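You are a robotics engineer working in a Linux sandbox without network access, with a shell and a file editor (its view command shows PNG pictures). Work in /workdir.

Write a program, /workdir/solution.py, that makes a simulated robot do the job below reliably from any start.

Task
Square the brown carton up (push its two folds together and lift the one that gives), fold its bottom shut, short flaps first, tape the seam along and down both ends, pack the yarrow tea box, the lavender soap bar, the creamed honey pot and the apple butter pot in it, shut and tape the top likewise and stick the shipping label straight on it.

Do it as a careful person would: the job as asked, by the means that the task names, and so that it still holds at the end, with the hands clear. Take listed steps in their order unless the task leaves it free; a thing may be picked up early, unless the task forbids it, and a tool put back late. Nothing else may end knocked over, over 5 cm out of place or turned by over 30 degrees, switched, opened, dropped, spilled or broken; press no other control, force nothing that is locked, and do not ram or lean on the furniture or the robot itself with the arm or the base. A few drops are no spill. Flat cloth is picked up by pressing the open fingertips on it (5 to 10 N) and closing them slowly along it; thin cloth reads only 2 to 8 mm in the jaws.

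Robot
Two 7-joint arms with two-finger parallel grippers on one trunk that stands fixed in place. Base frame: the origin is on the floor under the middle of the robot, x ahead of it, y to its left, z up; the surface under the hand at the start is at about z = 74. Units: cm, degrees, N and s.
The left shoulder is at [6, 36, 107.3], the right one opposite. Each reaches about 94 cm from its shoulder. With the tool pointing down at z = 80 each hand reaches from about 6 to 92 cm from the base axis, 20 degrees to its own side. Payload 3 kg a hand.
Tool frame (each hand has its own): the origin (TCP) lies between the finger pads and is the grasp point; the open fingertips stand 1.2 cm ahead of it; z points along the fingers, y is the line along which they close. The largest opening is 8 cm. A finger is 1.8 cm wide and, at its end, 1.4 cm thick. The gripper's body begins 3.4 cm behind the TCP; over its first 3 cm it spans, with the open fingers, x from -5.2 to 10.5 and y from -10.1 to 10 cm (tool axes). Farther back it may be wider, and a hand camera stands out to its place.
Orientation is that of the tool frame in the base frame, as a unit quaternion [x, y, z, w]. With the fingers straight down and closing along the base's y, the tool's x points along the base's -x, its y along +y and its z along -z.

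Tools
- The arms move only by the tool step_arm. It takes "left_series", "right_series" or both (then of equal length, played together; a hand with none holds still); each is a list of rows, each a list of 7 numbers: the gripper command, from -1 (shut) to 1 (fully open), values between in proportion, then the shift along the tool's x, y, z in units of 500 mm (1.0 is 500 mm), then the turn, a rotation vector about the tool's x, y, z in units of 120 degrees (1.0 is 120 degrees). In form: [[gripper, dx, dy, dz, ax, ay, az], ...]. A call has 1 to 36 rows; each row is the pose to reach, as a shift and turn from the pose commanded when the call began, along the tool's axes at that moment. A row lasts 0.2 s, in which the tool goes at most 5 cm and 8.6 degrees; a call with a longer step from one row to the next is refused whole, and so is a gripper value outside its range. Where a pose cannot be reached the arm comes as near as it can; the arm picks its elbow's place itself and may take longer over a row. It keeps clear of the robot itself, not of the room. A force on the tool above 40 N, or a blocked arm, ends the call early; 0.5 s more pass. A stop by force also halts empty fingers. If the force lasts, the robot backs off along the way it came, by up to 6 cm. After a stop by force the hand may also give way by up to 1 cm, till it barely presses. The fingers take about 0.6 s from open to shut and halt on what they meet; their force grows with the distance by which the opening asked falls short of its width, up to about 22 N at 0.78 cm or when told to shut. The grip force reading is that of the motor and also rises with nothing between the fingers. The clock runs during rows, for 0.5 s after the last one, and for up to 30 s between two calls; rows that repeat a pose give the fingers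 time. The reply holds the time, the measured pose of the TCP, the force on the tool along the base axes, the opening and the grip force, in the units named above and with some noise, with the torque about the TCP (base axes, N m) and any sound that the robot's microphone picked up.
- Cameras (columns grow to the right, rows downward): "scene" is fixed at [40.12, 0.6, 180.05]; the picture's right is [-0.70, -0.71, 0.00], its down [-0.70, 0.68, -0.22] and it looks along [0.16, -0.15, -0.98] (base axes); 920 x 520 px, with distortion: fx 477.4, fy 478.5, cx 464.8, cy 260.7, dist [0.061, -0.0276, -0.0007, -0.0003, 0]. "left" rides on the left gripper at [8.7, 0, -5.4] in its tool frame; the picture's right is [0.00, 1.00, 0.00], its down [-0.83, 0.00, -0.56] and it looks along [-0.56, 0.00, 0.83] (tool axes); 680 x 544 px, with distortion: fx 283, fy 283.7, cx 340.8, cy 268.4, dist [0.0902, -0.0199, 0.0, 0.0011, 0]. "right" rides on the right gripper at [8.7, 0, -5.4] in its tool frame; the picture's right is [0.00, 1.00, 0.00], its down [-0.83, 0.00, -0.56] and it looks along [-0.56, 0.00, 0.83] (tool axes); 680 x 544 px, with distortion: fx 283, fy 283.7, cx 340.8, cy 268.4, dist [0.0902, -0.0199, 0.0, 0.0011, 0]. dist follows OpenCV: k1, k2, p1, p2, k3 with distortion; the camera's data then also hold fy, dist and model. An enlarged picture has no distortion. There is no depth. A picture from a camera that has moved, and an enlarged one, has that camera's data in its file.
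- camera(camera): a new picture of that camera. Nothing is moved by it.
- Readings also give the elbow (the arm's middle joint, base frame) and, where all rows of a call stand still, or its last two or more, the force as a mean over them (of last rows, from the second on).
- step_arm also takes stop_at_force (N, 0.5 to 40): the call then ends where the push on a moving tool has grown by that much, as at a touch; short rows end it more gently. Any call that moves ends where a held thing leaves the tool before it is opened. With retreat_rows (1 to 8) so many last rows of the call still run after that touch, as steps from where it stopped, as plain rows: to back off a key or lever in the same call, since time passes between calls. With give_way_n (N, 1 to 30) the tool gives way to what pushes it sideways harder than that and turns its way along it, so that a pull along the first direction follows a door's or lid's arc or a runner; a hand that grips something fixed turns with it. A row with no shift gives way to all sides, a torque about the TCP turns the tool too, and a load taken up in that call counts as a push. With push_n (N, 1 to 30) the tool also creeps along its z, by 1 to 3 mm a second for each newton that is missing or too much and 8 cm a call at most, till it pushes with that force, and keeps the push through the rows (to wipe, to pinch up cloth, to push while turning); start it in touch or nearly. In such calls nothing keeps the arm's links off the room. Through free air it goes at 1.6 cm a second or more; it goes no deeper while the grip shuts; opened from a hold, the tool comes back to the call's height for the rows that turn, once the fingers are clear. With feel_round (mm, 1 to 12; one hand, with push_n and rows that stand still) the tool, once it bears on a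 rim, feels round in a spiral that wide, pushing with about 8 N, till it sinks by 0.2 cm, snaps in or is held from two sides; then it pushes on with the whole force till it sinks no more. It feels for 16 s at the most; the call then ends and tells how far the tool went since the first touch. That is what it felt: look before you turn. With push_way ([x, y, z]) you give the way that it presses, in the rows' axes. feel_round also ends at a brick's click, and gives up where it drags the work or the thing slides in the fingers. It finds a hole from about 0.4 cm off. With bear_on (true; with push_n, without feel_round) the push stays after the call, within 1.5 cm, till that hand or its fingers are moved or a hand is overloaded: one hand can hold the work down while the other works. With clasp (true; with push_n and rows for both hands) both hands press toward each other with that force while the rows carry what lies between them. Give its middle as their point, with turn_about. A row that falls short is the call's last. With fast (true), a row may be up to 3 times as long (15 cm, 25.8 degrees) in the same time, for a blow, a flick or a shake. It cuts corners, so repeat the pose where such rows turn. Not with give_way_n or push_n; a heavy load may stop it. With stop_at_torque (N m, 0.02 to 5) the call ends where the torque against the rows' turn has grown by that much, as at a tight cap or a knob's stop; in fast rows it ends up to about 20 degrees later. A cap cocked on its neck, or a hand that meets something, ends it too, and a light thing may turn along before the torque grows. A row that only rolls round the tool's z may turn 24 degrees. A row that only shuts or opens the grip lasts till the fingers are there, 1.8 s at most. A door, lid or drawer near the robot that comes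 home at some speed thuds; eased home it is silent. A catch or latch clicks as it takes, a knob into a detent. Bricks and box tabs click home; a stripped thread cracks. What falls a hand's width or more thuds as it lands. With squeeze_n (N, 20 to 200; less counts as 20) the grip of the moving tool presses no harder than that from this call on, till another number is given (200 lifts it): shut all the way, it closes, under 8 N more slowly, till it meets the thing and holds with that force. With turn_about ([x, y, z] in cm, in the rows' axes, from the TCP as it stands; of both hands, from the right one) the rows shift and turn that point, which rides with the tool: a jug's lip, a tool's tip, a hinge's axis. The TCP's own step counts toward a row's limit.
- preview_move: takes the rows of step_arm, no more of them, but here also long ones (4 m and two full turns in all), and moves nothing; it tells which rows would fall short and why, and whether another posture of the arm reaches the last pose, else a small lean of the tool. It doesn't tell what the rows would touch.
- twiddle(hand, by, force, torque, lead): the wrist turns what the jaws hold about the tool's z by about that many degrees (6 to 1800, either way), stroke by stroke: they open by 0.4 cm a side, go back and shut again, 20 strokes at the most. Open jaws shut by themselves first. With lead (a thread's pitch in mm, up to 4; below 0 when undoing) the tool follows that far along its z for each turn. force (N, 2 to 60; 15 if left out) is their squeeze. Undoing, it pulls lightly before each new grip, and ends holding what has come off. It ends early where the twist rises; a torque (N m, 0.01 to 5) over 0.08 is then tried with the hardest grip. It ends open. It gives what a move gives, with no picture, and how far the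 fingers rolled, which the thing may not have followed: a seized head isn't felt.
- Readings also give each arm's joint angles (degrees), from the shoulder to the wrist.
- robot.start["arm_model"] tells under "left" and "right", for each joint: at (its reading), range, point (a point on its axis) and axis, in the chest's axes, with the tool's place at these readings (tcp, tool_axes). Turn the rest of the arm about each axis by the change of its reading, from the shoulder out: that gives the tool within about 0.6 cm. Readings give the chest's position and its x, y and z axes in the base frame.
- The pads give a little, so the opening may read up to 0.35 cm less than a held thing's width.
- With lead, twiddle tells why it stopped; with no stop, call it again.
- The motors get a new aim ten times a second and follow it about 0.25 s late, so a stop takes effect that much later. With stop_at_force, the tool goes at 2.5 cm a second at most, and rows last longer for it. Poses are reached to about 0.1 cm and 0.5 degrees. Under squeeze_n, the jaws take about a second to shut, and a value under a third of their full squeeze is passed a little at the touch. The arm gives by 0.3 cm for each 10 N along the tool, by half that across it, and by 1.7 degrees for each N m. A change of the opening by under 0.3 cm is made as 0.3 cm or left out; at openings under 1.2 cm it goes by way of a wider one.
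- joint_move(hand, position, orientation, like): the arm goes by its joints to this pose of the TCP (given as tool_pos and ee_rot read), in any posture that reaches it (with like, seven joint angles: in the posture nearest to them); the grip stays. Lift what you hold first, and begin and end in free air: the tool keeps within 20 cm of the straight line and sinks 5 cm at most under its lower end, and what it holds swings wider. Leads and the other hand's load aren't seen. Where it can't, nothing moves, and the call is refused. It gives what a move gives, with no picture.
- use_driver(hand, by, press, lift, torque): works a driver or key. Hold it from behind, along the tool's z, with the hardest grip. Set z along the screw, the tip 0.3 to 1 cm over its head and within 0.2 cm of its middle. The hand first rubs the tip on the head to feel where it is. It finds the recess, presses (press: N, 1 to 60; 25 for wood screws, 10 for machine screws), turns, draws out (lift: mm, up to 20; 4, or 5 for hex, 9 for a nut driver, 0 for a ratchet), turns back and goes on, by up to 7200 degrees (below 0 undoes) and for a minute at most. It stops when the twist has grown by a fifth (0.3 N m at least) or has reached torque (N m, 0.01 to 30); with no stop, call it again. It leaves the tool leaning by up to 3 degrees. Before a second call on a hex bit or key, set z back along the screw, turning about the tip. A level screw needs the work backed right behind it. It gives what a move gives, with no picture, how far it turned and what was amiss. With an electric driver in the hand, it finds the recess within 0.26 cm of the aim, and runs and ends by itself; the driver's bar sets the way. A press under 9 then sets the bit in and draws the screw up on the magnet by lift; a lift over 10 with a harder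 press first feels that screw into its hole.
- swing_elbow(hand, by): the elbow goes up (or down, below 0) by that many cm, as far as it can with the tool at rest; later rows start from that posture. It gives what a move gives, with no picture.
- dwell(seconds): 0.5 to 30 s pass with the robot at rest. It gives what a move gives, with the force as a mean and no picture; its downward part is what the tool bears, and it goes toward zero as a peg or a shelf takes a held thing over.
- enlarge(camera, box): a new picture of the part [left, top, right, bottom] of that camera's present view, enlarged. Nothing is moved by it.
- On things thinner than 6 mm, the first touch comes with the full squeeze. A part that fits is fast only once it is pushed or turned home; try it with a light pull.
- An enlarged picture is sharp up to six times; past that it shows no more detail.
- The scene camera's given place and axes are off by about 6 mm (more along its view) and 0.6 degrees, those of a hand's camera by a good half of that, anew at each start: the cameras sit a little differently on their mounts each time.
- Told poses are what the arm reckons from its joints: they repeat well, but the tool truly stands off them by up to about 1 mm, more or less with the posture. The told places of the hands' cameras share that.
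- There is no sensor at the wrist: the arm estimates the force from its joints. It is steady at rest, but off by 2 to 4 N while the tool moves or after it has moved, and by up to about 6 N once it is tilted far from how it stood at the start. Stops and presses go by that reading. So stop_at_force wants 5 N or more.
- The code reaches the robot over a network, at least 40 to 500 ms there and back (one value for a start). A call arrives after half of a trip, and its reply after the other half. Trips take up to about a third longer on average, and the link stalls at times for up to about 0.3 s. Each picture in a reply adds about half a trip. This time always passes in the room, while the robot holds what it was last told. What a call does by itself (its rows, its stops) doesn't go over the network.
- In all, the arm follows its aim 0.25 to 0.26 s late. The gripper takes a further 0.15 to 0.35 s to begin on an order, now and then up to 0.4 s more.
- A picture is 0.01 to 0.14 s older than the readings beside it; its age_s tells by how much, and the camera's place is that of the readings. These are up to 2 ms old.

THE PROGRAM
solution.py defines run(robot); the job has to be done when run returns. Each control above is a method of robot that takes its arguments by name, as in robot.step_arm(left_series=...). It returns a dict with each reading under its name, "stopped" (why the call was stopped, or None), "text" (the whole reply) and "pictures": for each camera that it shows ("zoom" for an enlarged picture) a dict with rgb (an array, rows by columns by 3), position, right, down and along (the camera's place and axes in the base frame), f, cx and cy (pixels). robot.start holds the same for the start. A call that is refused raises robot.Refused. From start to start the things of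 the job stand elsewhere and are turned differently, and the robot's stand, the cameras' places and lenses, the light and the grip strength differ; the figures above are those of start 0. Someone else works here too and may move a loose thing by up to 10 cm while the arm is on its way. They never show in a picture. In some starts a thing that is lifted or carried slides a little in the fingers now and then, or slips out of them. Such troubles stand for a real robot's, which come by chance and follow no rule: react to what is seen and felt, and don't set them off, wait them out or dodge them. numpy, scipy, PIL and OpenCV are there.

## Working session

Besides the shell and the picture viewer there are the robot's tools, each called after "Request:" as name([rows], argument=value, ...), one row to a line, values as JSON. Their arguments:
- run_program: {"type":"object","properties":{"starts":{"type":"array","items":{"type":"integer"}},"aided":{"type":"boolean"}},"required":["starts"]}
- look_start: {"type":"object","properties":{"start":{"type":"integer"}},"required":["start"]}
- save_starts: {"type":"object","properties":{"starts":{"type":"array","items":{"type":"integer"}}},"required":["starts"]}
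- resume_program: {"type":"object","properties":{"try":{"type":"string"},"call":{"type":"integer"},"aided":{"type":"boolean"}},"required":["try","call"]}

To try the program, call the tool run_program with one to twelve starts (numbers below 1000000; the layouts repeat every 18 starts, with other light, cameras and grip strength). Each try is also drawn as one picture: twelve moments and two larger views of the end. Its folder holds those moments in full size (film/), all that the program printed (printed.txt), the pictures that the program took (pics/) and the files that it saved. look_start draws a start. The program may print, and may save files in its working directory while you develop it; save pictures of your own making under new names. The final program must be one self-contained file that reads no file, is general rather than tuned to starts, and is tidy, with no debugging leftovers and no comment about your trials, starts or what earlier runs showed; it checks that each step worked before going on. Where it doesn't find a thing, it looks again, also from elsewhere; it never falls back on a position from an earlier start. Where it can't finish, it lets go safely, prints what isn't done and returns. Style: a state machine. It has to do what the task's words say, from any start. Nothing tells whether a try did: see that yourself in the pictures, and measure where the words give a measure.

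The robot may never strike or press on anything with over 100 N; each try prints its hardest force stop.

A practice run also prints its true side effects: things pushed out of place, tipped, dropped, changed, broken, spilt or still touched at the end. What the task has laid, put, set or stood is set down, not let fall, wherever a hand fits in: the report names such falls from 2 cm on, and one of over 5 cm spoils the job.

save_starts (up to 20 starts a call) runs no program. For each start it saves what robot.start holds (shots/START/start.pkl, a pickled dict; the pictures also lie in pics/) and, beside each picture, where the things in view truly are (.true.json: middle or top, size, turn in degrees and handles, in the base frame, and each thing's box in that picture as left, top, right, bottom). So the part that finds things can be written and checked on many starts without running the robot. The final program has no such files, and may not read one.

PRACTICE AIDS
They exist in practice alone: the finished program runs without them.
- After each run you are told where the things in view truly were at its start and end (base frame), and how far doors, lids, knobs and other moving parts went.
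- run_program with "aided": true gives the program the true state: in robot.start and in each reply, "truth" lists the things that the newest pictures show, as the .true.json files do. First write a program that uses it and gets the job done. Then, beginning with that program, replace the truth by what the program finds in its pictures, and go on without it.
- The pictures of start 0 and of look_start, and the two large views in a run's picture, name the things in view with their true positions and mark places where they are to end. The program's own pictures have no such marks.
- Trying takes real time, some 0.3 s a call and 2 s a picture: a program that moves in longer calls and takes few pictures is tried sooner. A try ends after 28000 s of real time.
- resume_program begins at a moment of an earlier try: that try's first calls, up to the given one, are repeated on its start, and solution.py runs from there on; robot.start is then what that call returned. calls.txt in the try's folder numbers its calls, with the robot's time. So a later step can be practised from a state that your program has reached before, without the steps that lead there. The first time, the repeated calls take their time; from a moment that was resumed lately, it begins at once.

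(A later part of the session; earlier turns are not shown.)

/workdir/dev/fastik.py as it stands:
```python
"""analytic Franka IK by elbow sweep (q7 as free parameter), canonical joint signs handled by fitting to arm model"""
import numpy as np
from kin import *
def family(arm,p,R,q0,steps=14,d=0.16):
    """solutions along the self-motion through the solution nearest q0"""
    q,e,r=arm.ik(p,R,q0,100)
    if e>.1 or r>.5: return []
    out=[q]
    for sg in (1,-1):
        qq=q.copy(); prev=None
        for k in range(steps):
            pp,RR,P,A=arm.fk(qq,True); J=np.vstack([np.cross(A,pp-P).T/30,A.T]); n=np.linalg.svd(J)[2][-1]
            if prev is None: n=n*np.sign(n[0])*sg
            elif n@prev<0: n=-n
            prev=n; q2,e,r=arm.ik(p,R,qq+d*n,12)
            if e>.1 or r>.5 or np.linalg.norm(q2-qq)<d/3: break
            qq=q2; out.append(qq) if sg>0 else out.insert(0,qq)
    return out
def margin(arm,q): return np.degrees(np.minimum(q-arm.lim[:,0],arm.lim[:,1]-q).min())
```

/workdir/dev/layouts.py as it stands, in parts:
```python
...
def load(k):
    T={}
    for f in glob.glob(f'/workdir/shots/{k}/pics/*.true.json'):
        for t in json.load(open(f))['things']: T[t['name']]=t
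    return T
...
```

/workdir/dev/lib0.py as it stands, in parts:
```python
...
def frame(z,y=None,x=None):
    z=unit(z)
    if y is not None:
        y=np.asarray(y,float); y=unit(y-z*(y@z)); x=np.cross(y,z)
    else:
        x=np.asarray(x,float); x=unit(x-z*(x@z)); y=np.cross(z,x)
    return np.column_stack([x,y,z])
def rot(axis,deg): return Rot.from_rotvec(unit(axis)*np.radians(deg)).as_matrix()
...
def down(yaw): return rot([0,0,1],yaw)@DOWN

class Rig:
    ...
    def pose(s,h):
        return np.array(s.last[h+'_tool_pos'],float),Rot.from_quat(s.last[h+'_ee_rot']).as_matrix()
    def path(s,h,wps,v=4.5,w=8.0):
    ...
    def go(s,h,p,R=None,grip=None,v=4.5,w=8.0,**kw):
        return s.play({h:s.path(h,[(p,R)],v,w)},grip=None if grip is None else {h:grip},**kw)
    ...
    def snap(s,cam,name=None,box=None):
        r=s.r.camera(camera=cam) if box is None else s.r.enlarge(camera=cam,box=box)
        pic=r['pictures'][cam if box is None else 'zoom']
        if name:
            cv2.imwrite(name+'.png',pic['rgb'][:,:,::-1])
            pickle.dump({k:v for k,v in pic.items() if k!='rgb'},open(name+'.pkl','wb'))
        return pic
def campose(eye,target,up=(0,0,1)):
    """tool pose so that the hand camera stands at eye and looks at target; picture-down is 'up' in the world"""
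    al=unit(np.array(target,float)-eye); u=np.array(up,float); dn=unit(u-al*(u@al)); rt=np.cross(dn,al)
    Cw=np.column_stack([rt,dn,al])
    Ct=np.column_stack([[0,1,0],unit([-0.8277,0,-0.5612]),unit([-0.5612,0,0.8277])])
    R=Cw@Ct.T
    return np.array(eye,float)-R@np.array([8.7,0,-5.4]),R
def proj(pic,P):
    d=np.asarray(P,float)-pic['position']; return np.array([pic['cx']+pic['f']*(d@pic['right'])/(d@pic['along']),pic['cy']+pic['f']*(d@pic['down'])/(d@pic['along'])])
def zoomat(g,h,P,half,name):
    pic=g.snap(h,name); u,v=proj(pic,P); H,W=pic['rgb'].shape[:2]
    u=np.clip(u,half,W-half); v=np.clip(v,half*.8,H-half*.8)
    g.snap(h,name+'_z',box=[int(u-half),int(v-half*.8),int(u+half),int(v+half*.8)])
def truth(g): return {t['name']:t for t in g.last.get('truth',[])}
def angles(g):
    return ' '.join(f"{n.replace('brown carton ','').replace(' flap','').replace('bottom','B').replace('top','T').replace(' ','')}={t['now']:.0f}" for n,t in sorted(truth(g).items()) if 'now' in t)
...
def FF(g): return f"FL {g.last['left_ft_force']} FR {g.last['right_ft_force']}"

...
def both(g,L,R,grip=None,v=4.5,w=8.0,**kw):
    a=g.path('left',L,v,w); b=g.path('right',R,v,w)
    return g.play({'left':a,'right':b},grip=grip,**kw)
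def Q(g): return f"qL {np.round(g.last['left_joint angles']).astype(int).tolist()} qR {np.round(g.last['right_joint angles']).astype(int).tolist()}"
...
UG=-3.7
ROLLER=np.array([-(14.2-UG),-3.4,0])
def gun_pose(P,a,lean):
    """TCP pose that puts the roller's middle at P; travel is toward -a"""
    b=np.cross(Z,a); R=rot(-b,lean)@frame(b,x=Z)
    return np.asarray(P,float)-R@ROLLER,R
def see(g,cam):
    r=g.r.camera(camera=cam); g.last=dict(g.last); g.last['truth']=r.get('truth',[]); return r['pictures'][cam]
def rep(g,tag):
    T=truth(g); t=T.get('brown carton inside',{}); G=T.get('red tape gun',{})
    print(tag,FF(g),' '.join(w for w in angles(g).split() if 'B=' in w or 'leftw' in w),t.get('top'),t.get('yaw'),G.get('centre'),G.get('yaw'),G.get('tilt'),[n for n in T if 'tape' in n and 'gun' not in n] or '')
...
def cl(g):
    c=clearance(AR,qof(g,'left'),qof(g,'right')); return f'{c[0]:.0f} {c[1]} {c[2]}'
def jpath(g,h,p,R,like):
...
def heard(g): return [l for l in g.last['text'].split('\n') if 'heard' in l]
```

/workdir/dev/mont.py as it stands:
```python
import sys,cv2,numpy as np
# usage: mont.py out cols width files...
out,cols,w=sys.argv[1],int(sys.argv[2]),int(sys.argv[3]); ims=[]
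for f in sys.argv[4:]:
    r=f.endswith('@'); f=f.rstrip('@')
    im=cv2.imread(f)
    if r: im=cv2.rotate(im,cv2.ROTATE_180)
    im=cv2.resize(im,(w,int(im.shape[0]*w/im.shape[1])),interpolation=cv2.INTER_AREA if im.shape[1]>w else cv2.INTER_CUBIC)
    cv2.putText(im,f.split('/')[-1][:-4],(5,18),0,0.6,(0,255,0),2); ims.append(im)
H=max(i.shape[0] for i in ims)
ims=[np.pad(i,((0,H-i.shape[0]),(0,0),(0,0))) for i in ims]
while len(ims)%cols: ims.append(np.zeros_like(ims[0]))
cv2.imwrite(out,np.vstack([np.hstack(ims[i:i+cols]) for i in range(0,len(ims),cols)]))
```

Request:
resume_program(try="runs/032_start11", call=130, aided=true)

```text
start 11: the program ran to its end; ended at 331 s after 20 calls; force stops 0; side effects: order carton front bottom is still touched; order gun is still touched; picture: runs/033_start11/film.png
truly, at the start (base frame, cm): brown carton middle [58.7, -9.7, 74.2], turned -85.0 degrees; yarrow tea box middle [61.8, 33.3, 75.8], turned 178.0 degrees; brown carton inside top [54.3, -10.1, 82.8], turned -85.0 degrees; lavender soap bar middle [71.1, 12.4, 75.3], turned 124.0 degrees; creamed honey pot middle [52.0, 14.6, 76.0], turned 72.0 degrees; apple butter pot middle [50.4, 30.9, 76.0], turned 98.0 degrees; shipping label middle [85.3, 16.8, 81.5], turned -74.0 degrees; brown carton back wall middle [60.1, -26.7, 75.2], turned to 178.0 degrees (shut 90.0, open 0.0); brown carton left wall middle [58.4, -6.2, 74.9], turned to 2.0 degrees (shut 90.0, open 0.0); brown carton back top flap middle [69.4, -25.9, 75.2], turned to 0.0 degrees (shut 90.0, open 0.0); brown carton front top flap middle [68.1, -9.0, 74.2], turned to 0.0 degrees (shut 90.0, open 0.0); brown carton back bottom flap middle [50.7, -27.4, 75.2], turned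 to 0.0 degrees (shut 90.0, open 0.0); brown carton left top flap middle [67.4, -5.5, 74.9], turned to 0.0 degrees (shut 90.0, open 0.0); brown carton right wall middle [60.4, -30.2, 74.5], turned to 2.0 degrees (shut 90.0, open 0.0); brown carton front bottom flap middle [49.4, -10.5, 74.2], turned to 0.0 degrees (shut 90.0, open 0.0); brown carton left bottom flap middle [49.5, -7.0, 74.9], turned to 0.0 degrees (shut 90.0, open 0.0)
truly, at the end (base frame, cm): brown carton middle [50.5, -13.1, 87.6], turned -160.0 degrees; yarrow tea box middle [61.8, 33.3, 75.8], turned 178.0 degrees; brown carton inside top [53.5, -21.2, 92.1], turned -160.0 degrees; lavender soap bar middle [71.1, 12.4, 75.3], turned 124.0 degrees; creamed honey pot middle [52.0, 14.6, 76.0], turned 72.0 degrees; apple butter pot middle [50.4, 30.9, 76.0], turned 98.0 degrees; shipping label middle [85.3, 16.8, 81.5], turned -74.0 degrees; red tape gun middle [34.2, -28.2, 102.9], turned 24.0 degrees; brown carton front bottom flap middle [52.0, -17.1, 92.7], turned to 90.5 degrees (shut 90.0, open 0.0); brown carton left bottom flap middle [60.5, -18.4, 91.6], turned to 99.0 degrees (shut 90.0, open 0.0); brown carton left wall middle [64.6, -17.1, 87.6], turned to 87.7 degrees (shut 90.0, open 0.0); brown carton back bottom flap middle [54.4, -25.5, 92.7], turned to 90.5 degrees (shut 90.0, open 0.0); brown carton right bottom flap middle [45.8, -24.2, 91.8], turned to 96.5 degrees (shut 90.0, open 0.0); brown carton front top flap middle [50.5, -13.1, 78.3], turned to 0.6 degrees (shut 90.0, open 0.0); brown carton back wall middle [55.9, -29.5, 87.6], turned to 92.3 degrees (shut 90.0, open 0.0); brown carton left top flap middle [64.6, -17.1, 78.6], turned to -0.0 degrees (shut 90.0, open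 0.0)
truly, parts that move: brown carton back wall turns from 90 (shut) to 0 (open) degrees: 178 at the start, 92.3 to 178 on the way, 92.3 at the end; brown carton left wall turns from 90 (shut) to 0 (open) degrees: 2 at the start, 2 to 87.7 on the way, 87.7 at the end; brown carton back top flap turns from 90 (shut) to 0 (open) degrees: 0 at the start, 0 to 1.5 on the way, 1.1 at the end; brown carton front top flap turns from 90 (shut) to 0 (open) degrees: 0 at the start, 0 to 0.8 on the way, 0.6 at the end; brown carton back bottom flap turns from 90 (shut) to 0 (open) degrees: 0 at the start, 0 to 90.5 on the way, 90.5 at the end; brown carton left top flap turns from 90 (shut) to 0 (open) degrees: 0 at the start, 0 to 0 on the way, -0 at the end; brown carton right wall turns from 90 (shut) to 0 (open) degrees: 2 at the start, 2 to 87.7 on the way, 87.7 at the end; brown carton front bottom flap turns from 90 (shut) to 0 (open) degrees: 0 at the start, 0 to 90.5 on the way, 90.5 at the end
left off FL [-0.5, 1.3, 1.8] FR [4.0, 2.8, 11.5] M [0.29, 0.0, 0.72] backB=90 frontB=90 [] 5 flange hand [0.1, 0.1, 0.2] [53.5, -21.1, 92.1]
jpath 1 [28, 24, 13, 103, 20, 32, -49] qL [28, 24, 13, 103, 19, 32, -48] qR [-58, 34, 62, 110, 55, 89, 58] 6 flange fingers
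-5 FL [-0.4, 0.6, 1.6] FR [0.7, 1.6, 3.7] M [0.15, -0.55, 0.45] backB=90 frontB=90 ['heard: rip, rip'] 10 hand fingers [0.1, -0.1, -0.1] [53.5, -21.2, 92.1]
left on FL [-2.5, 1.0, 11.2] FR [0.5, 2.2, 4.0] M [0.23, -0.51, 0.49] backB=90 frontB=90 [] 12 wrist fingers [0.1, -0.0, -0.1] [53.5, -21.2, 92.1]
qL [30, 28, 14, 109, 20, 20, -46] qR [-100, 5, 88, 134, 63, 110, 16]
(-9, 0.6) FL [-1.8, 0.9, 11.0] FR [1.1, 2.0, -1.1] M [0.27, -0.35, 0.71] backB=90 frontB=90 ['heard: rip, rip, rip'] 14 wrist fingers [0.0, 0.0, -0.2] [53.5, -21.2, 92.1]
(-12.2, 0.6) FL [-2.2, 1.3, 11.0] FR [0.1, 1.6, -1.2] M [0.39, -0.54, 0.35] backB=90 frontB=90 ['heard: rip'] 18 wrist fingers [0.1, -0.0, -0.2] [53.5, -21.2, 92.1]
(-12.9, 0.4) FL [-1.9, 0.4, 10.8] FR [0.9, 1.9, 1.7] M [0.38, -0.94, 0.59] backB=90 frontB=90 [] 19 wrist fingers [0.1, 0.0, -0.1] [53.5, -21.2, 92.1]
(-13.2, -0.2) FL [-1.6, -0.2, 10.6] FR [-1.0, 1.7, 7.0] M [0.68, -1.42, 0.75] backB=90 frontB=90 [] 19 wrist fingers [0.0, -0.0, 0.0] [53.5, -21.2, 92.1]
(-13.1, -2) FL [-1.7, -1.1, 10.5] FR [-0.6, 1.5, 9.0] M [0.6, -1.59, 0.65] backB=90 frontB=90 [] 19 wrist fingers [0.1, -0.0, 0.0] [53.5, -21.2, 92.1]
(-13.1, -5) FL [-2.2, 0.9, 10.8] FR [-0.8, 0.6, 14.5] M [0.85, -2.82, 0.38] backB=90 frontB=90 ['heard: rip'] 19 hand fingers [0.1, -0.1, 0.1] [53.5, -21.2, 92.1]
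qL [30, 28, 14, 109, 20, 20, -46] qR [-130, 28, 101, 158, 37, 94, -17]
```

```bash
cd /workdir; python dev/mont.py /tmp/m.png 2 800 runs/033_start11/t1.png@ runs/033_start11/t1_z.png@ runs/033_start11/l2.png@ runs/033_start11/r2.png runs/033_start11/s2.png; tail -5 runs/033_start11/calls.txt | tr '\n' ';'
```

```text
146 328.6 s step_arm;147 330.5 s step_arm;148 330.7 s camera;149 331.0 s camera;150 331.3 s camera;
```

View /tmp/m.png

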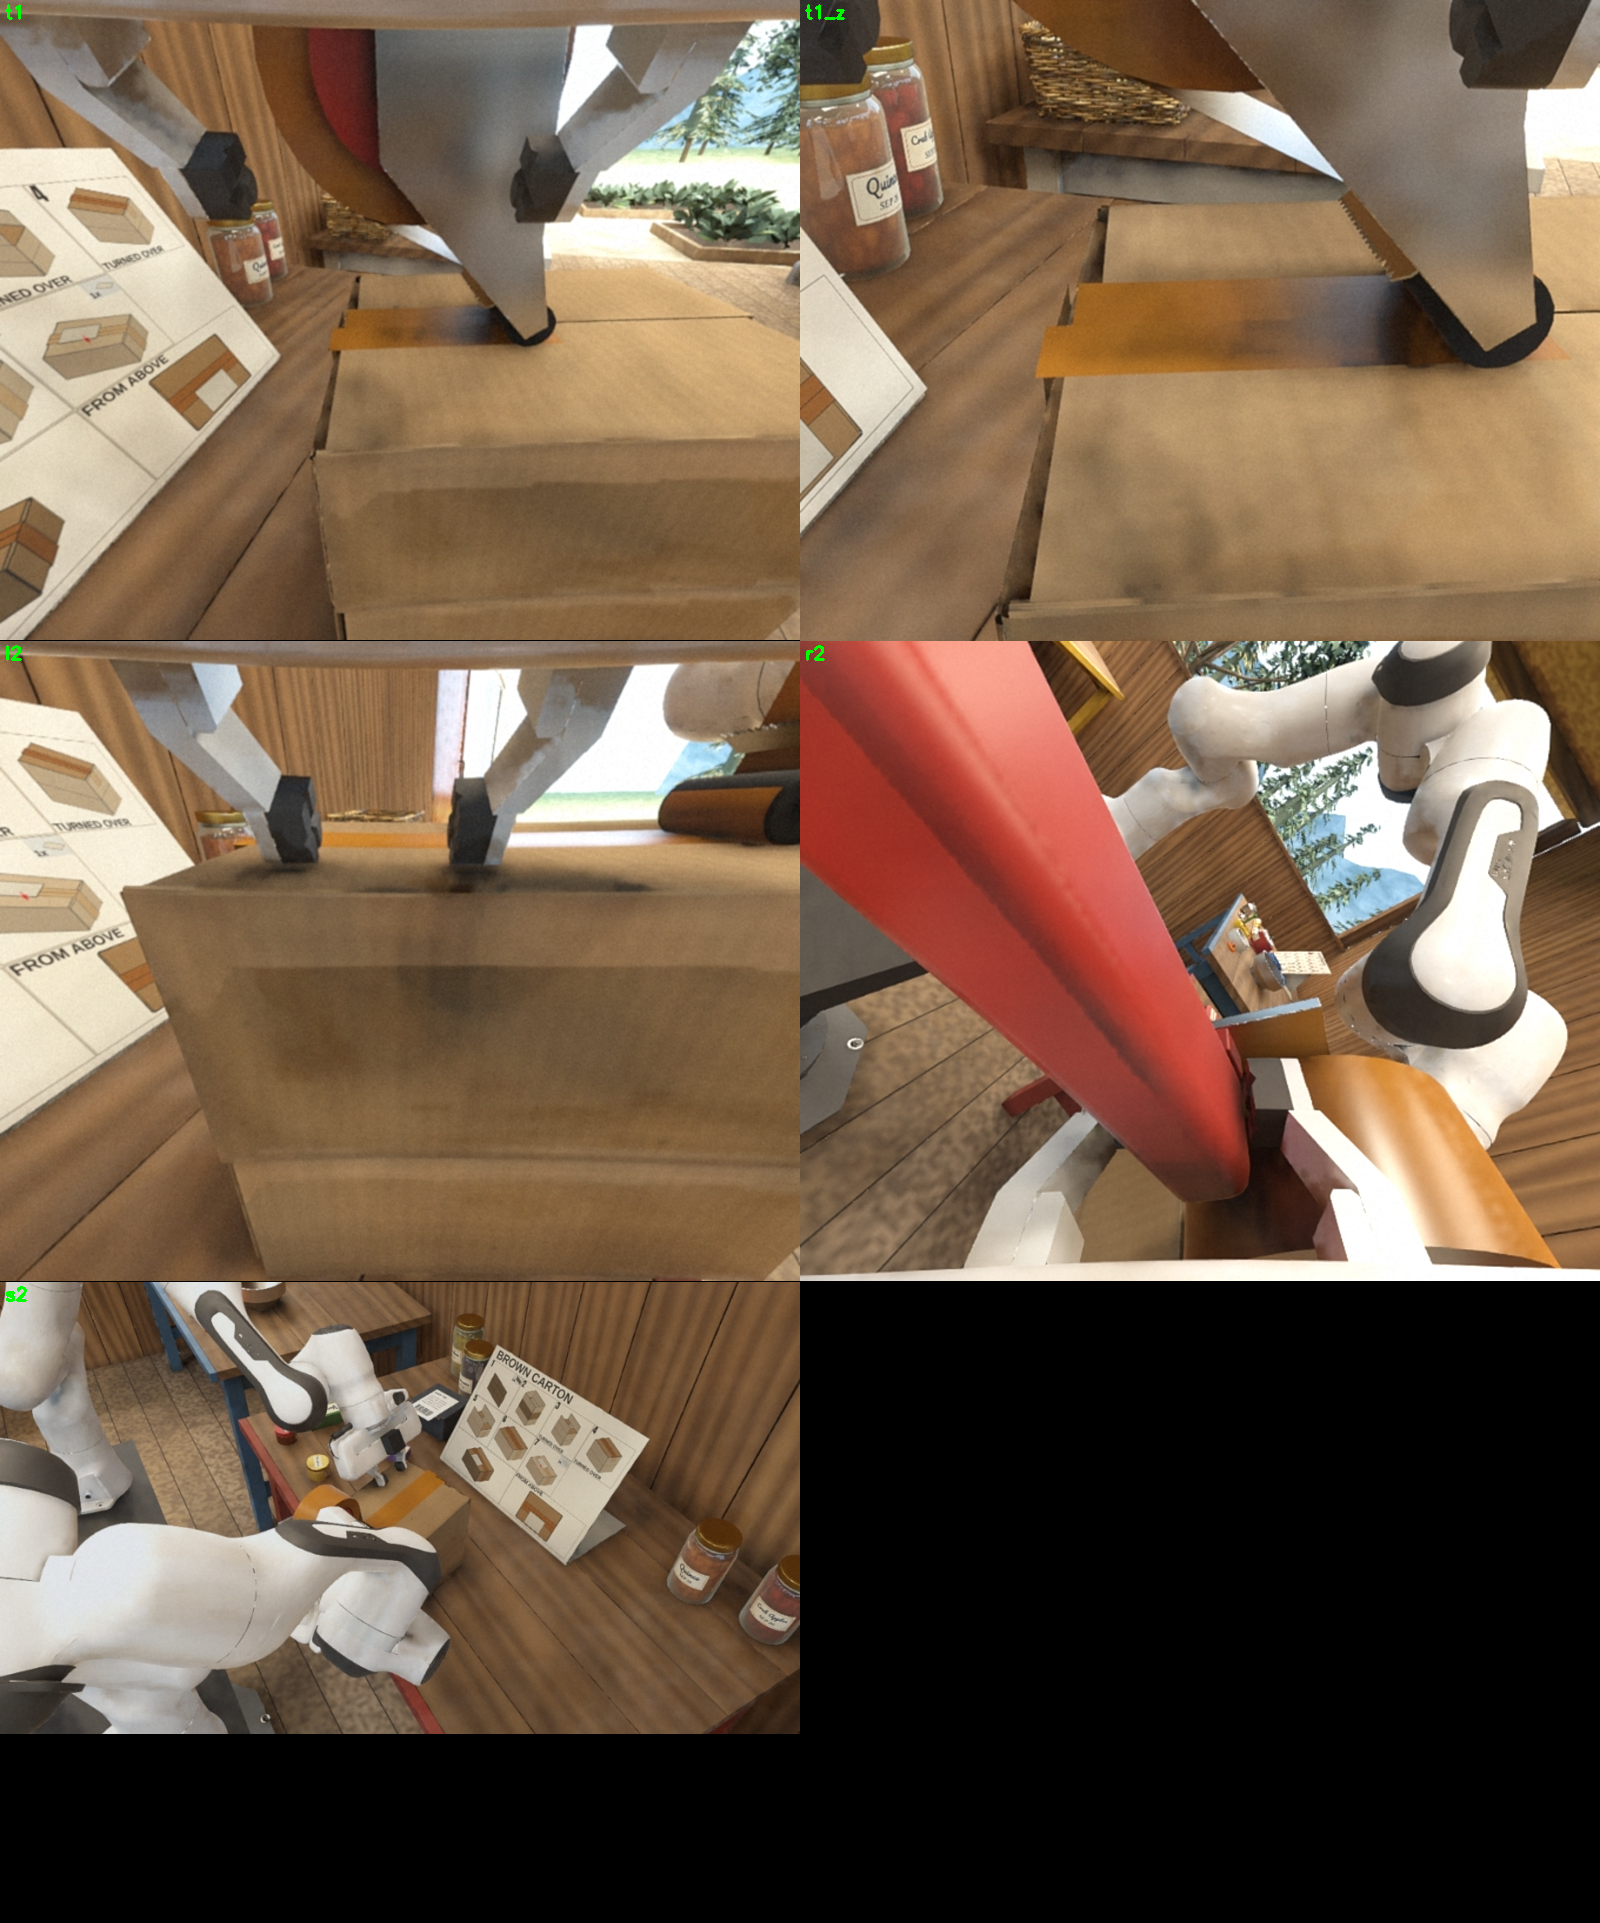

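```bash
cd /workdir
cat > dev/t4.py <<'E'
import sys; sys.path.insert(0,'/workdir/dev')
from lib0 import *
d='/workdir/runs/033_start11/'; pic=pickle.load(open(d+'t1_z.pkl','rb')); im=cv2.imread(d+'t1_z.png'); print(im.shape)
a=rot(Z,20)@[1,0,0]; b=np.cross(Z,a); T=np.array([53.5,-21.15,93.05])
def poly(P,c): cv2.polylines(im,[np.round([proj(pic,p) for p in P]).astype(np.int32)],True,c,1)
t=np.linspace(0,6.28,40)
C=T+2.1*a+0.8*Z+0.1*b
poly([C+2.5*b+1.1*(np.cos(x)*a+np.sin(x)*Z) for x in t],(0,255,0))
poly([T+s*a+l*b for s,l in((12.375,8.87),(12.375,-8.87),(-12.375,-8.87),(-12.375,8.87))],(255,0,0))
poly([T+s*a for s in(-12,12)],(255,0,0))
cv2.imwrite('/tmp/m.png',im[::-1,::-1])
E
python dev/t4.py
```

```text
(545, 680, 3)
```

View /tmp/m.png

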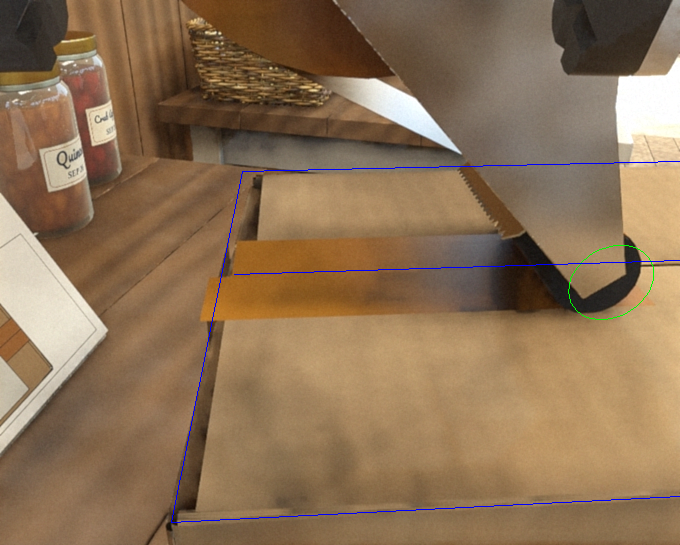

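```bash
cd /workdir; sed -i 's/ROLLER=np.array(\[-(14.2-UG),-3.4,0\])/ROLLER=np.array([-(14.1-UG),-3.05,0])/' dev/lib0.py; cat >> dev/lib0.py <<'E'
def gunerr(g):
    """turn of the gun in the jaws about the tool's z, from the truth"""
    G=truth(g).get('red tape gun')
    if not G: return None
    p,R=g.pose('right'); d=R.T@(np.array(G['centre'])-p); return round(float(np.degrees(np.arctan2(d[1],-d[0])-np.arctan2(1.7,-UG))),1)
E
grep -n "" runs/033_start11/calls.txt | sed -n '131,150p' | cut -d: -f2 | tr '\n' ';'; cat > solution.py <<'E'
import sys; sys.path.insert(0,'/workdir/dev')
from lib0 import *
def run(robot):
    g=Rig(robot); g.grip['right']=-1; see(g,'scene')
    g.cmd['left']=(g.cmd['left'][0]-0.3*Z,g.cmd['left'][1])
    O=np.array([53.5,-21.2,92.7]); a=rot(Z,20)@[1,0,0]; b=np.cross(Z,a); T=O+0.35*Z
    def tell(tag):
        print(tag,FF(g),'M',g.last['right_moment'],heard(g),gunerr(g),truth(g).get('brown carton inside',{}).get('top'))
    for s,h,l in ((-12.4,.7,50),(-13.4,.7,50),(-14.2,.4,50),(-14.2,-1.2,50),(-13.6,-1.2,50),(-13.1,-1.2,50),(-13.1,-3,50),(-13.1,-5,50),(-13.1,-5,42),(-13.1,-5,36),(-13.1,-5,30),(-13.1,-5,24),(-15,-5,24),(-18,-5,24)):
        g.go('right',*gun_pose(T+s*a+h*Z,a,l),v=.5,w=2); tell((s,h,l))
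    print(Q(g)); g.snap('scene','s2')
    p,R=g.cmd['left']; g.go('left',p+3*Z+10*b); rep(g,'free')
    p,R=campose(T-17*a+17*b+3*Z,T-14*a-3*Z,up=(0,0,1)); jpath(g,'left',p,R,[40,20,0,120,0,60,-60]); zoomat(g,'left',T-14*a-3*Z,150,'t1')
    p,R=campose(T+24*a+15*b+5*Z,T+12*a-3*Z,up=(0,0,1)); g.go('left',g.cmd['left'][0]+8*Z+4*b); jpath(g,'left',p,R,[20,40,0,80,0,40,-100]); zoomat(g,'left',T+12*a-3*Z,150,'t2')
E
```

```text
131 296.1 s camera;132 297.9 s step_arm;133 299.0 s step_arm;134 301.4 s step_arm;135 306.4 s joint_move;136 306.6 s camera;137 306.9 s enlarge;138 312.7 s step_arm;139 314.3 s step_arm;140 315.8 s step_arm;141 317.3 s step_arm;142 321.6 s step_arm;143 324.9 s step_arm;144 326.0 s step_arm;145 327.1 s step_arm;146 328.6 s step_arm;147 330.5 s step_arm;148 330.7 s camera;149 331.0 s camera;150 331.3 s camera;
```

Request:
resume_program(try="runs/033_start11", call=142, aided=true)

```text
start 11: the program ran to its end; ended at 354 s after 24 calls; force stops 0; side effects: order gun is still touched; picture: runs/034_start11/film.png
truly, at the start (base frame, cm): brown carton middle [58.7, -9.7, 74.2], turned -85.0 degrees; yarrow tea box middle [61.8, 33.3, 75.8], turned 178.0 degrees; brown carton inside top [54.3, -10.1, 82.8], turned -85.0 degrees; lavender soap bar middle [71.1, 12.4, 75.3], turned 124.0 degrees; creamed honey pot middle [52.0, 14.6, 76.0], turned 72.0 degrees; apple butter pot middle [50.4, 30.9, 76.0], turned 98.0 degrees; shipping label middle [85.3, 16.8, 81.5], turned -74.0 degrees; brown carton back wall middle [60.1, -26.7, 75.2], turned to 178.0 degrees (shut 90.0, open 0.0); brown carton left wall middle [58.4, -6.2, 74.9], turned to 2.0 degrees (shut 90.0, open 0.0); brown carton back top flap middle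 [69.4, -25.9, 75.2], turned to 0.0 degrees (shut 90.0, open 0.0); brown carton front top flap middle [68.1, -9.0, 74.2], turned to 0.0 degrees (shut 90.0, open 0.0); brown carton back bottom flap middle [50.7, -27.4, 75.2], turned to 0.0 degrees (shut 90.0, open 0.0); brown carton left top flap middle [67.4, -5.5, 74.9], turned to 0.0 degrees (shut 90.0, open 0.0); brown carton right wall middle [60.4, -30.2, 74.5], turned to 2.0 degrees (shut 90.0, open 0.0); brown carton front bottom flap middle [49.4, -10.5, 74.2], turned to 0.0 degrees (shut 90.0, open 0.0); brown carton left bottom flap middle [49.5, -7.0, 74.9], turned to 0.0 degrees (shut 90.0, open 0.0)
truly, at the end (base frame, cm): brown carton middle [50.2, -12.0, 87.6], turned -155.0 degrees; yarrow tea box middle [61.8, 33.3, 75.8], turned 178.0 degrees; brown carton inside top [53.9, -19.8, 92.1], turned -155.0 degrees; lavender soap bar middle [71.1, 12.4, 75.3], turned 124.0 degrees; creamed honey pot middle [52.0, 14.6, 76.0], turned 72.0 degrees; apple butter pot middle [50.4, 30.9, 76.0], turned 98.0 degrees; shipping label middle [85.3, 16.8, 81.5], turned -74.0 degrees; red tape gun middle [35.3, -27.9, 102.9], turned 19.0 degrees; brown carton left bottom flap middle [60.7, -16.5, 91.7], turned to 98.9 degrees (shut 90.0, open 0.0); brown carton left wall middle [64.6, -14.9, 87.6], turned to 87.8 degrees (shut 90.0, open 0.0); brown carton front bottom flap middle [52.0, -15.9, 92.7], turned to 90.5 degrees (shut 90.0, open 0.0); brown carton back bottom flap middle [55.1, -24.1, 92.7], turned to 90.3 degrees (shut 90.0, open 0.0); brown carton left top flap middle [64.6, -14.9, 78.7], turned to -0.0 degrees (shut 90.0, open 0.0); brown carton back wall middle [57.0, -28.0, 87.6], turned to 92.2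 degrees (shut 90.0, open 0.0); brown carton front top flap middle [50.3, -12.1, 78.3], turned to 1.5 degrees (shut 90.0, open 0.0); brown carton right top flap middle [42.5, -25.1, 78.7], turned to -0.0 degrees (shut 90.0, open 0.0)
truly, parts that move: brown carton back wall turns from 90 (shut) to 0 (open) degrees: 178 at the start, 92.2 to 178 on the way, 92.2 at the end; brown carton left wall turns from 90 (shut) to 0 (open) degrees: 2 at the start, 2 to 87.8 on the way, 87.8 at the end; brown carton back top flap turns from 90 (shut) to 0 (open) degrees: 0 at the start, 0 to 1.5 on the way, 1 at the end; brown carton front top flap turns from 90 (shut) to 0 (open) degrees: 0 at the start, 0 to 1.5 on the way, 1.5 at the end; brown carton back bottom flap turns from 90 (shut) to 0 (open) degrees: 0 at the start, 0 to 90.5 on the way, 90.3 at the end; brown carton left top flap turns from 90 (shut) to 0 (open) degrees: 0 at the start, 0 to 0 on the way, -0 at the end; brown carton right wall turns from 90 (shut) to 0 (open) degrees: 2 at the start, 2 to 87.8 on the way, 87.8 at the end; brown carton front bottom flap turns from 90 (shut) to 0 (open) degrees: 0 at the start, 0 to 90.5 on the way, 90.5 at the end
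(-12.4, 0.7, 50) FL [-1.8, 0.2, 10.8] FR [0.1, 2.3, -0.2] M [0.34, -0.46, 0.42] ['heard: rip'] 2.2 [53.5, -21.2, 92.1]
(-13.4, 0.7, 50) FL [-2.0, -0.1, 11.3] FR [1.3, 1.5, -6.7] M [0.27, -0.03, 0.69] [] 0.3 [53.5, -21.2, 92.1]
(-14.2, 0.4, 50) FL [-1.9, 0.0, 10.9] FR [0.9, 1.8, -6.7] M [0.45, 0.05, 0.63] [] 1.3 [53.5, -21.2, 92.1]
(-14.2, -1.2, 50) FL [-2.3, 0.2, 11.2] FR [1.6, 1.2, -3.9] M [0.01, 0.0, 0.57] [] 0.7 [53.5, -21.2, 92.1]
(-13.6, -1.2, 50) FL [-1.7, -0.3, 10.7] FR [-3.6, -0.5, -3.8] M [-0.1, 0.23, 0.26] [] 0.5 [53.5, -21.2, 92.1]
(-13.1, -1.2, 50) FL [-0.3, 0.8, 9.5] FR [-5.3, -1.0, -3.8] M [-0.22, 0.41, 0.22] ['heard: rip'] 0.3 [53.8, -21.2, 92.1]
(-13.1, -3, 50) FL [0.0, 1.3, 9.7] FR [-2.2, 1.6, -5.0] M [0.09, 0.6, 0.6] ['heard: rip'] 1.1 [53.9, -21.2, 92.1]
(-13.1, -5, 50) FL [0.0, 1.0, 9.6] FR [-4.1, 1.1, -3.5] M [-0.25, 0.44, 0.47] ['heard: rip'] 0.4 [53.9, -21.2, 92.1]
(-13.1, -5, 42) FL [-0.1, 1.2, 9.9] FR [-3.7, -0.4, -4.2] M [0.12, 0.61, 0.4] [] 0.1 [53.9, -21.2, 92.1]
(-13.1, -5, 36) FL [0.7, 1.1, 9.3] FR [-4.2, -0.4, -4.7] M [-0.15, 0.54, 0.27] ['heard: snap'] 0.6 [53.9, -21.2, 92.1]
(-13.1, -5, 30) FL [1.4, 0.8, 9.0] FR [-6.8, -2.8, -3.3] M [-0.09, 0.78, 0.32] [] 1.4 [54.0, -21.2, 92.1]
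(-13.1, -5, 24) FL [2.3, 2.8, 9.0] FR [-10.3, -4.6, 3.1] M [-0.24, 0.76, 0.33] [] -0.0 [54.5, -21.1, 92.1]
(-15, -5, 24) FL [1.6, 2.3, 9.6] FR [1.6, 1.7, -5.6] M [0.18, 0.11, 0.75] [] 0.6 [54.4, -21.1, 92.1]
(-18, -5, 24) FL [1.5, 1.6, 9.4] FR [1.0, 0.9, -4.8] M [0.21, -0.02, 0.5] [] 1.0 [54.4, -21.2, 92.1]
qL [30, 28, 14, 109, 20, 20, -46] qR [-135, 25, 110, 155, 43, 98, 17]
free FL [-0.6, 0.1, 1.6] FR [0.4, 0.8, -4.7] backB=90 frontB=90 leftB=99 leftwall=88 rightB=96 [53.9, -19.8, 92.1] -155.0 [35.3, -27.9, 102.9] 19.0 89 
jpath 1 [70, 15, -7, 131, 15, -3, -11] qL [71, 15, -8, 131, 16, -2, -11] qR [-135, 25, 110, 155, 43, 98, 17] 5 hand fingers
jpath 1 [18, 42, 16, 76, 26, 59, -92] qL [19, 42, 14, 76, 27, 60, -92] qR [-135, 25, 110, 155, 43, 98, 17] 29 hand hand
```

```bash
cd /workdir
python dev/mont.py /tmp/m.png 2 640 runs/034_start11/t1.png@ runs/034_start11/t1_z.png@ runs/034_start11/t2.png@ runs/034_start11/t2_z.png@
```

```text
(no output)
```

View /tmp/m.png

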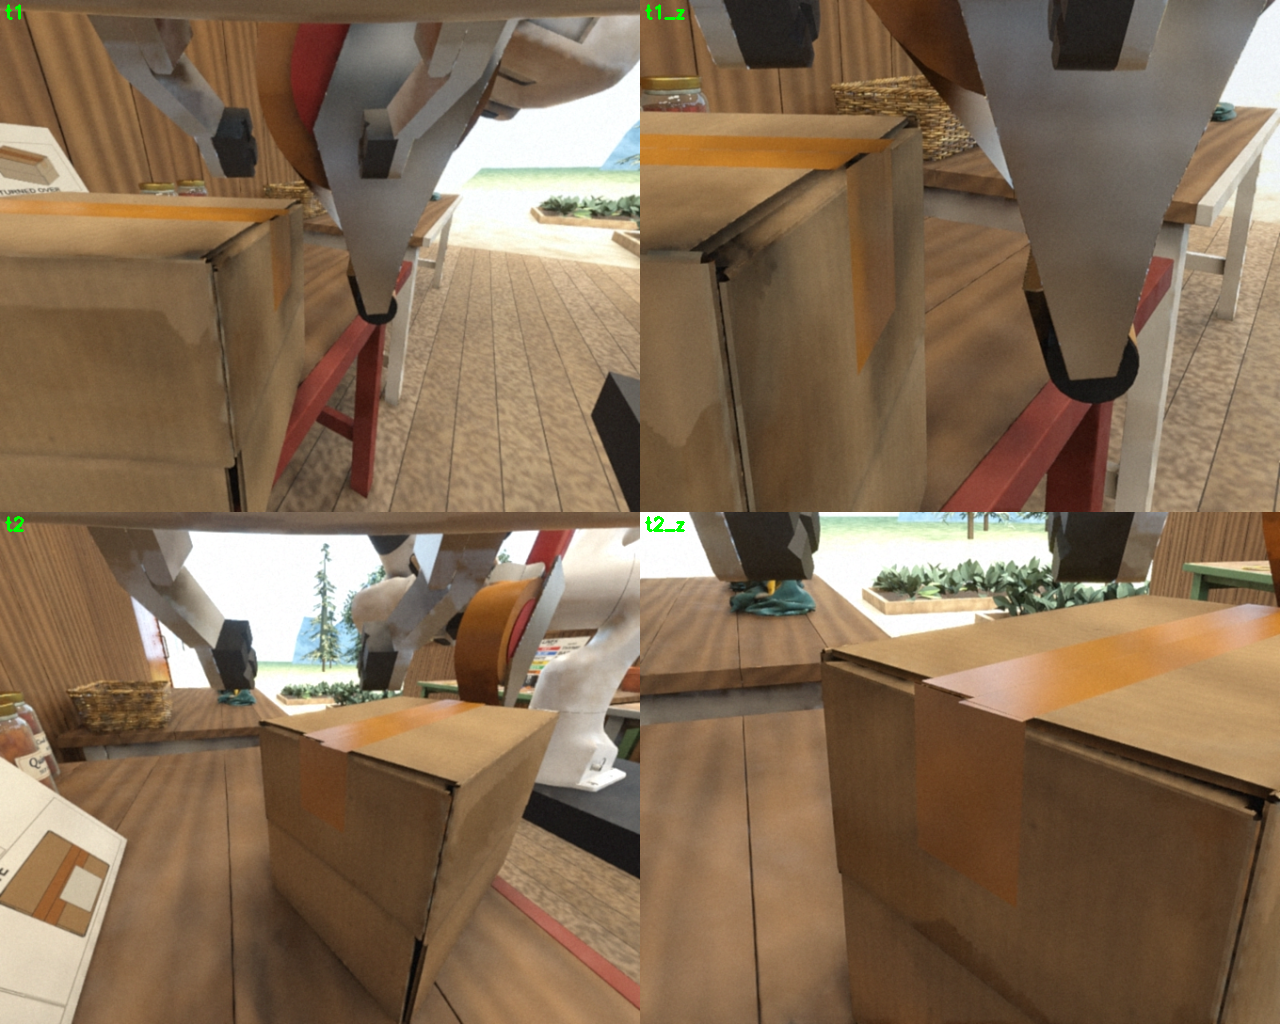

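```bash
cd /workdir
cat >> dev/lib0.py <<'E'
def clasp_pose(P,U,n,pitch):
    c,s=np.cos(np.radians(pitch)),np.sin(np.radians(pitch))
    R=frame(n*c-U*s,x=-U*c-n*s); k=1 if pitch>0 else -1
    return P+0.9*k*U-R@[-0.9*k,0,1.2],R
E
cat > solution.py <<'E'
import sys; sys.path.insert(0,'/workdir/dev')
from lib0 import *
def run(robot):
    g=Rig(robot); g.grip['right']=-1; see(g,'scene')
    O=np.array([53.9,-19.8,92.7]); a=rot(Z,25)@[1,0,0]; b=np.cross(Z,a)
    g.go('right',g.cmd['right'][0]+[0,-6,12]); 
    H=np.array([62.05,-56.92,76.9])
    jpath(g,'right',H+30*Z,down(10),[-9,15,-12,110,4,55,-35])
    g.go('right',H+1.5*Z); g.go('right',H-0.2*Z,v=.5); rep(g,'down'); g.go('right',H-0.2*Z,grip=0.1); g.go('right',H+20*Z); see(g,'right'); print(truth(g).get('red tape gun'))
    def poses(C,psi,pitch,gap):
        U=rot(b,psi)@Z if psi else Z
        return clasp_pose(C+(8.875+gap)*b,U,-b,pitch),clasp_pose(C-(8.875+gap)*b,U,b,pitch)
    C=O-6.7*Z; L,R=poses(C,0,40,3)
    g.go('left',g.cmd['left'][0]+8*Z+5*b,grip=1)
    jpath(g,'left',L[0]+5*Z,L[1],[10,30,20,110,40,50,-60]); jpath(g,'right',R[0]+5*Z,R[1],[-10,30,10,110,40,50,-110])
    both(g,[L],[R],grip={'left':1,'right':1})
    L,R=poses(C,0,40,-0.5); both(g,[L],[R],v=1); rep(g,'clasp')
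    def seq(items):
        P=[poses(*i) for i in items]; return both(g,[p[0] for p in P],[p[1] for p in P])
    C1=C+9*Z; seq([(C1,0,40,-.5)]); rep(g,'up')
    for lo in (0,60,120):
        seq([(C1,p,np.interp(p,[0,180],[40,-22]),-.5) for p in range(lo+6,lo+61,6)]); rep(g,lo+60); print(Q(g),cl(g),truth(g).get('brown carton'))
    C2=np.array([*C[:2],81.1]); seq([(C2+2*Z,180,-22,-.5)]); seq([(C2,180,-22,-.5)]); rep(g,'set'); g.snap('scene','s1')
    seq([(C2,180,-22,2)]); seq([(C2+14*Z,180,-22,5)]); see(g,'scene'); rep(g,'free'); print(angles(g),Q(g))
E
```

```text
(no output)
```

Request:
resume_program(try="runs/034_start11", call=166, aided=true)

```text
start 11: the program ran to its end; ended at 394 s after 24 calls; force stops 0; side effects: none; picture: runs/035_start11/film.png
truly, at the start (base frame, cm): brown carton middle [58.7, -9.7, 74.2], turned -85.0 degrees; yarrow tea box middle [61.8, 33.3, 75.8], turned 178.0 degrees; brown carton inside top [54.3, -10.1, 82.8], turned -85.0 degrees; lavender soap bar middle [71.1, 12.4, 75.3], turned 124.0 degrees; creamed honey pot middle [52.0, 14.6, 76.0], turned 72.0 degrees; apple butter pot middle [50.4, 30.9, 76.0], turned 98.0 degrees; shipping label middle [85.3, 16.8, 81.5], turned -74.0 degrees; brown carton back wall middle [60.1, -26.7, 75.2], turned to 178.0 degrees (shut 90.0, open 0.0); brown carton left wall middle [58.4, -6.2, 74.9], turned to 2.0 degrees (shut 90.0, open 0.0); brown carton back top flap middle [69.4, -25.9, 75.2], turned to 0.0 degrees (shut 90.0, open 0.0); brown carton front top flap middle [68.1, -9.0, 74.2], turned to 0.0 degrees (shut 90.0, open 0.0); brown carton back bottom flap middle [50.7, -27.4, 75.2], turned to 0.0 degrees (shut 90.0, open 0.0); brown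 carton left top flap middle [67.4, -5.5, 74.9], turned to 0.0 degrees (shut 90.0, open 0.0); brown carton right wall middle [60.4, -30.2, 74.5], turned to 2.0 degrees (shut 90.0, open 0.0); brown carton front bottom flap middle [49.4, -10.5, 74.2], turned to 0.0 degrees (shut 90.0, open 0.0); brown carton left bottom flap middle [49.5, -7.0, 74.9], turned to 0.0 degrees (shut 90.0, open 0.0)
truly, at the end (base frame, cm): brown carton middle [40.2, -16.7, 87.6], turned -155.0 degrees; yarrow tea box middle [61.8, 33.3, 75.8], turned 178.0 degrees; brown carton inside top [43.9, -24.5, 92.1], turned -155.0 degrees; lavender soap bar middle [71.1, 12.4, 75.3], turned 124.0 degrees; creamed honey pot middle [52.0, 14.6, 76.0], turned 72.0 degrees; apple butter pot middle [50.4, 30.9, 76.0], turned 98.0 degrees; shipping label middle [85.3, 16.8, 81.5], turned -74.0 degrees; brown carton back wall middle [47.0, -32.6, 87.6], turned to 92.2 degrees (shut 90.0, open 0.0); brown carton front bottom flap middle [42.0, -20.6, 92.7], turned to 90.4 degrees (shut 90.0, open 0.0); brown carton left bottom flap middle [50.7, -21.1, 91.7], turned to 98.1 degrees (shut 90.0, open 0.0); brown carton back bottom flap middle [45.2, -28.7, 92.7], turned to 90.2 degrees (shut 90.0, open 0.0); brown carton left wall middle [54.6, -19.5, 87.6], turned to 87.8 degrees (shut 90.0, open 0.0); brown carton front top flap middle [40.2, -16.7, 78.3], turned to 0.8 degrees (shut 90.0, open 0.0); brown carton back top flap middle [47.0, -32.6, 78.3], turned to 0.4 degrees (shut 90.0, open 0.0); brown carton left top flap middle [54.6, -19.5, 78.7], turned to -0.0 degrees (shut 90.0, open 0.0); brown carton right bottom flap middle [36.5, -28.1, 91.9], turned to 95.4 degrees (shut 90.0, open 0.0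)
truly, parts that move: brown carton back wall turns from 90 (shut) to 0 (open) degrees: 178 at the start, 92.2 to 178 on the way, 92.2 at the end; brown carton left wall turns from 90 (shut) to 0 (open) degrees: 2 at the start, 2 to 87.8 on the way, 87.8 at the end; brown carton back top flap turns from 90 (shut) to 0 (open) degrees: 0 at the start, 0 to 1.5 on the way, 0.4 at the end; brown carton front top flap turns from 90 (shut) to 0 (open) degrees: 0 at the start, 0 to 1.5 on the way, 0.8 at the end; brown carton back bottom flap turns from 90 (shut) to 0 (open) degrees: 0 at the start, 0 to 90.4 on the way, 90.2 at the end; brown carton left top flap turns from 90 (shut) to 0 (open) degrees: 0 at the start, 0 to 0 on the way, -0 at the end; brown carton right wall turns from 90 (shut) to 0 (open) degrees: 2 at the start, 2 to 87.8 on the way, 87.8 at the end; brown carton front bottom flap turns from 90 (shut) to 0 (open) degrees: 0 at the start, 0 to 90.5 on the way, 90.4 at the end
jpath 2 [-8, 9, -13, 108, 2, 64, -32] qL [20, 42, 14, 76, 27, 60, -92] qR [-9, 9, -12, 108, 2, 64, -32] 38 wrist wrist
down FL [1.1, 0.6, 1.5] FR [0.9, 0.1, -0.9] backB=90 frontB=90 leftB=99 leftwall=88 rightB=96 [53.9, -19.8, 92.1] -155.0 [65.4, -54.5, 76.9] 10.0 0 
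{'name': 'red tape gun', 'centre': [65.4, -54.5, 76.9], 'size': [30.7, 12.5, 5.8], 'yaw': 10.0, 'tilt': 0, 'foot_top_z': [74.0, 79.8], 'handles': [[56.5, -57.8, 76.9]]}
jpath 1 [16, 21, 33, 120, 133, 8, -154] qL [18, 21, 31, 120, 133, 8, -153] qR [-10, 15, -11, 114, 4, 51, -33] 33 wrist upper
jpath 1 [-21, 27, 14, 110, 35, 78, -140] qL [18, 21, 31, 120, 133, 9, -152] qR [-22, 27, 15, 110, 35, 78, -140] 25 fingers fingers
clasp FL [-5.1, 8.8, 0.9] FR [5.1, -7.4, 0.0] backB=90 frontB=90 leftB=99 leftwall=88 [53.9, -19.9, 92.1] -155.0 None None None 
up FL [-1.7, -0.3, 1.0] FR [0.5, 0.6, 0.0] backB=90 frontB=90 leftB=99 leftwall=88 [53.9, -19.9, 92.1] -155.0 None None None 
60 FL [-3.1, 7.1, 8.6] FR [3.8, -7.6, 5.7] backB=90 frontB=90 leftB=99 leftwall=88 [53.3, -20.1, 92.1] -155.0 None None None 
qL [-20, 40, 61, 123, 115, 33, -107] qR [-19, 44, 12, 87, 39, 115, -81] 19 fingers fingers {'name': 'brown carton', 'centre': [49.7, -12.3, 87.6], 'size': [24.0, 10.1, 0.4], 'yaw': -155.0, 'tilt': 90, 'foot_top_z': [82.6, 92.7]}
120 FL [-3.7, 7.7, 1.3] FR [3.8, -6.5, -0.4] backB=90 frontB=90 leftB=99 leftwall=88 [49.7, -21.9, 92.3] -155.0 None None None 
qL [-27, 55, 68, 126, 145, 40, -87] qR [-16, 39, 3, 100, 58, 112, -25] 19 fingers fingers {'name': 'brown carton', 'centre': [45.9, -14.0, 87.8], 'size': [24.0, 10.1, 0.4], 'yaw': -155.0, 'tilt': 90, 'foot_top_z': [82.6, 93.0]}
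180 FL [-4.5, 5.5, 0.5] FR [5.6, -6.6, -1.4] backB=90 frontB=90 leftB=98 leftwall=88 [48.7, -22.2, 95.7] -156.0 None None None 
qL [-20, 42, 67, 118, 159, 15, -24] qR [-6, 29, -6, 105, 51, 99, 35] 19 fingers fingers {'name': 'brown carton', 'centre': [43.1, -15.2, 91.7], 'size': [24.0, 10.1, 0.4], 'yaw': -156.0, 'tilt': 90, 'foot_top_z': [81.5, 102.0]}
set FL [-5.2, 7.6, 1.7] FR [4.6, -7.2, -1.5] backB=90 frontB=90 leftB=98 leftwall=88 [43.8, -24.5, 92.1] -155.0 None None None 
free FL [-0.5, -0.7, 2.2] FR [0.5, 0.3, -0.4] backB=90 frontB=90 leftB=98 leftwall=88 rightB=95 [43.9, -24.5, 92.1] -155.0 [65.4, -54.5, 76.9] 10.0 0 
backB=90 backT=0 backwall=92 frontB=90 frontT=1 leftB=98 leftT=-0 leftwall=88 rightB=95 rightT=0 rightwall=88 qL [-30, 34, 72, 129, 154, 20, -16] qR [-10, 34, -6, 98, 49, 103, 35]
```

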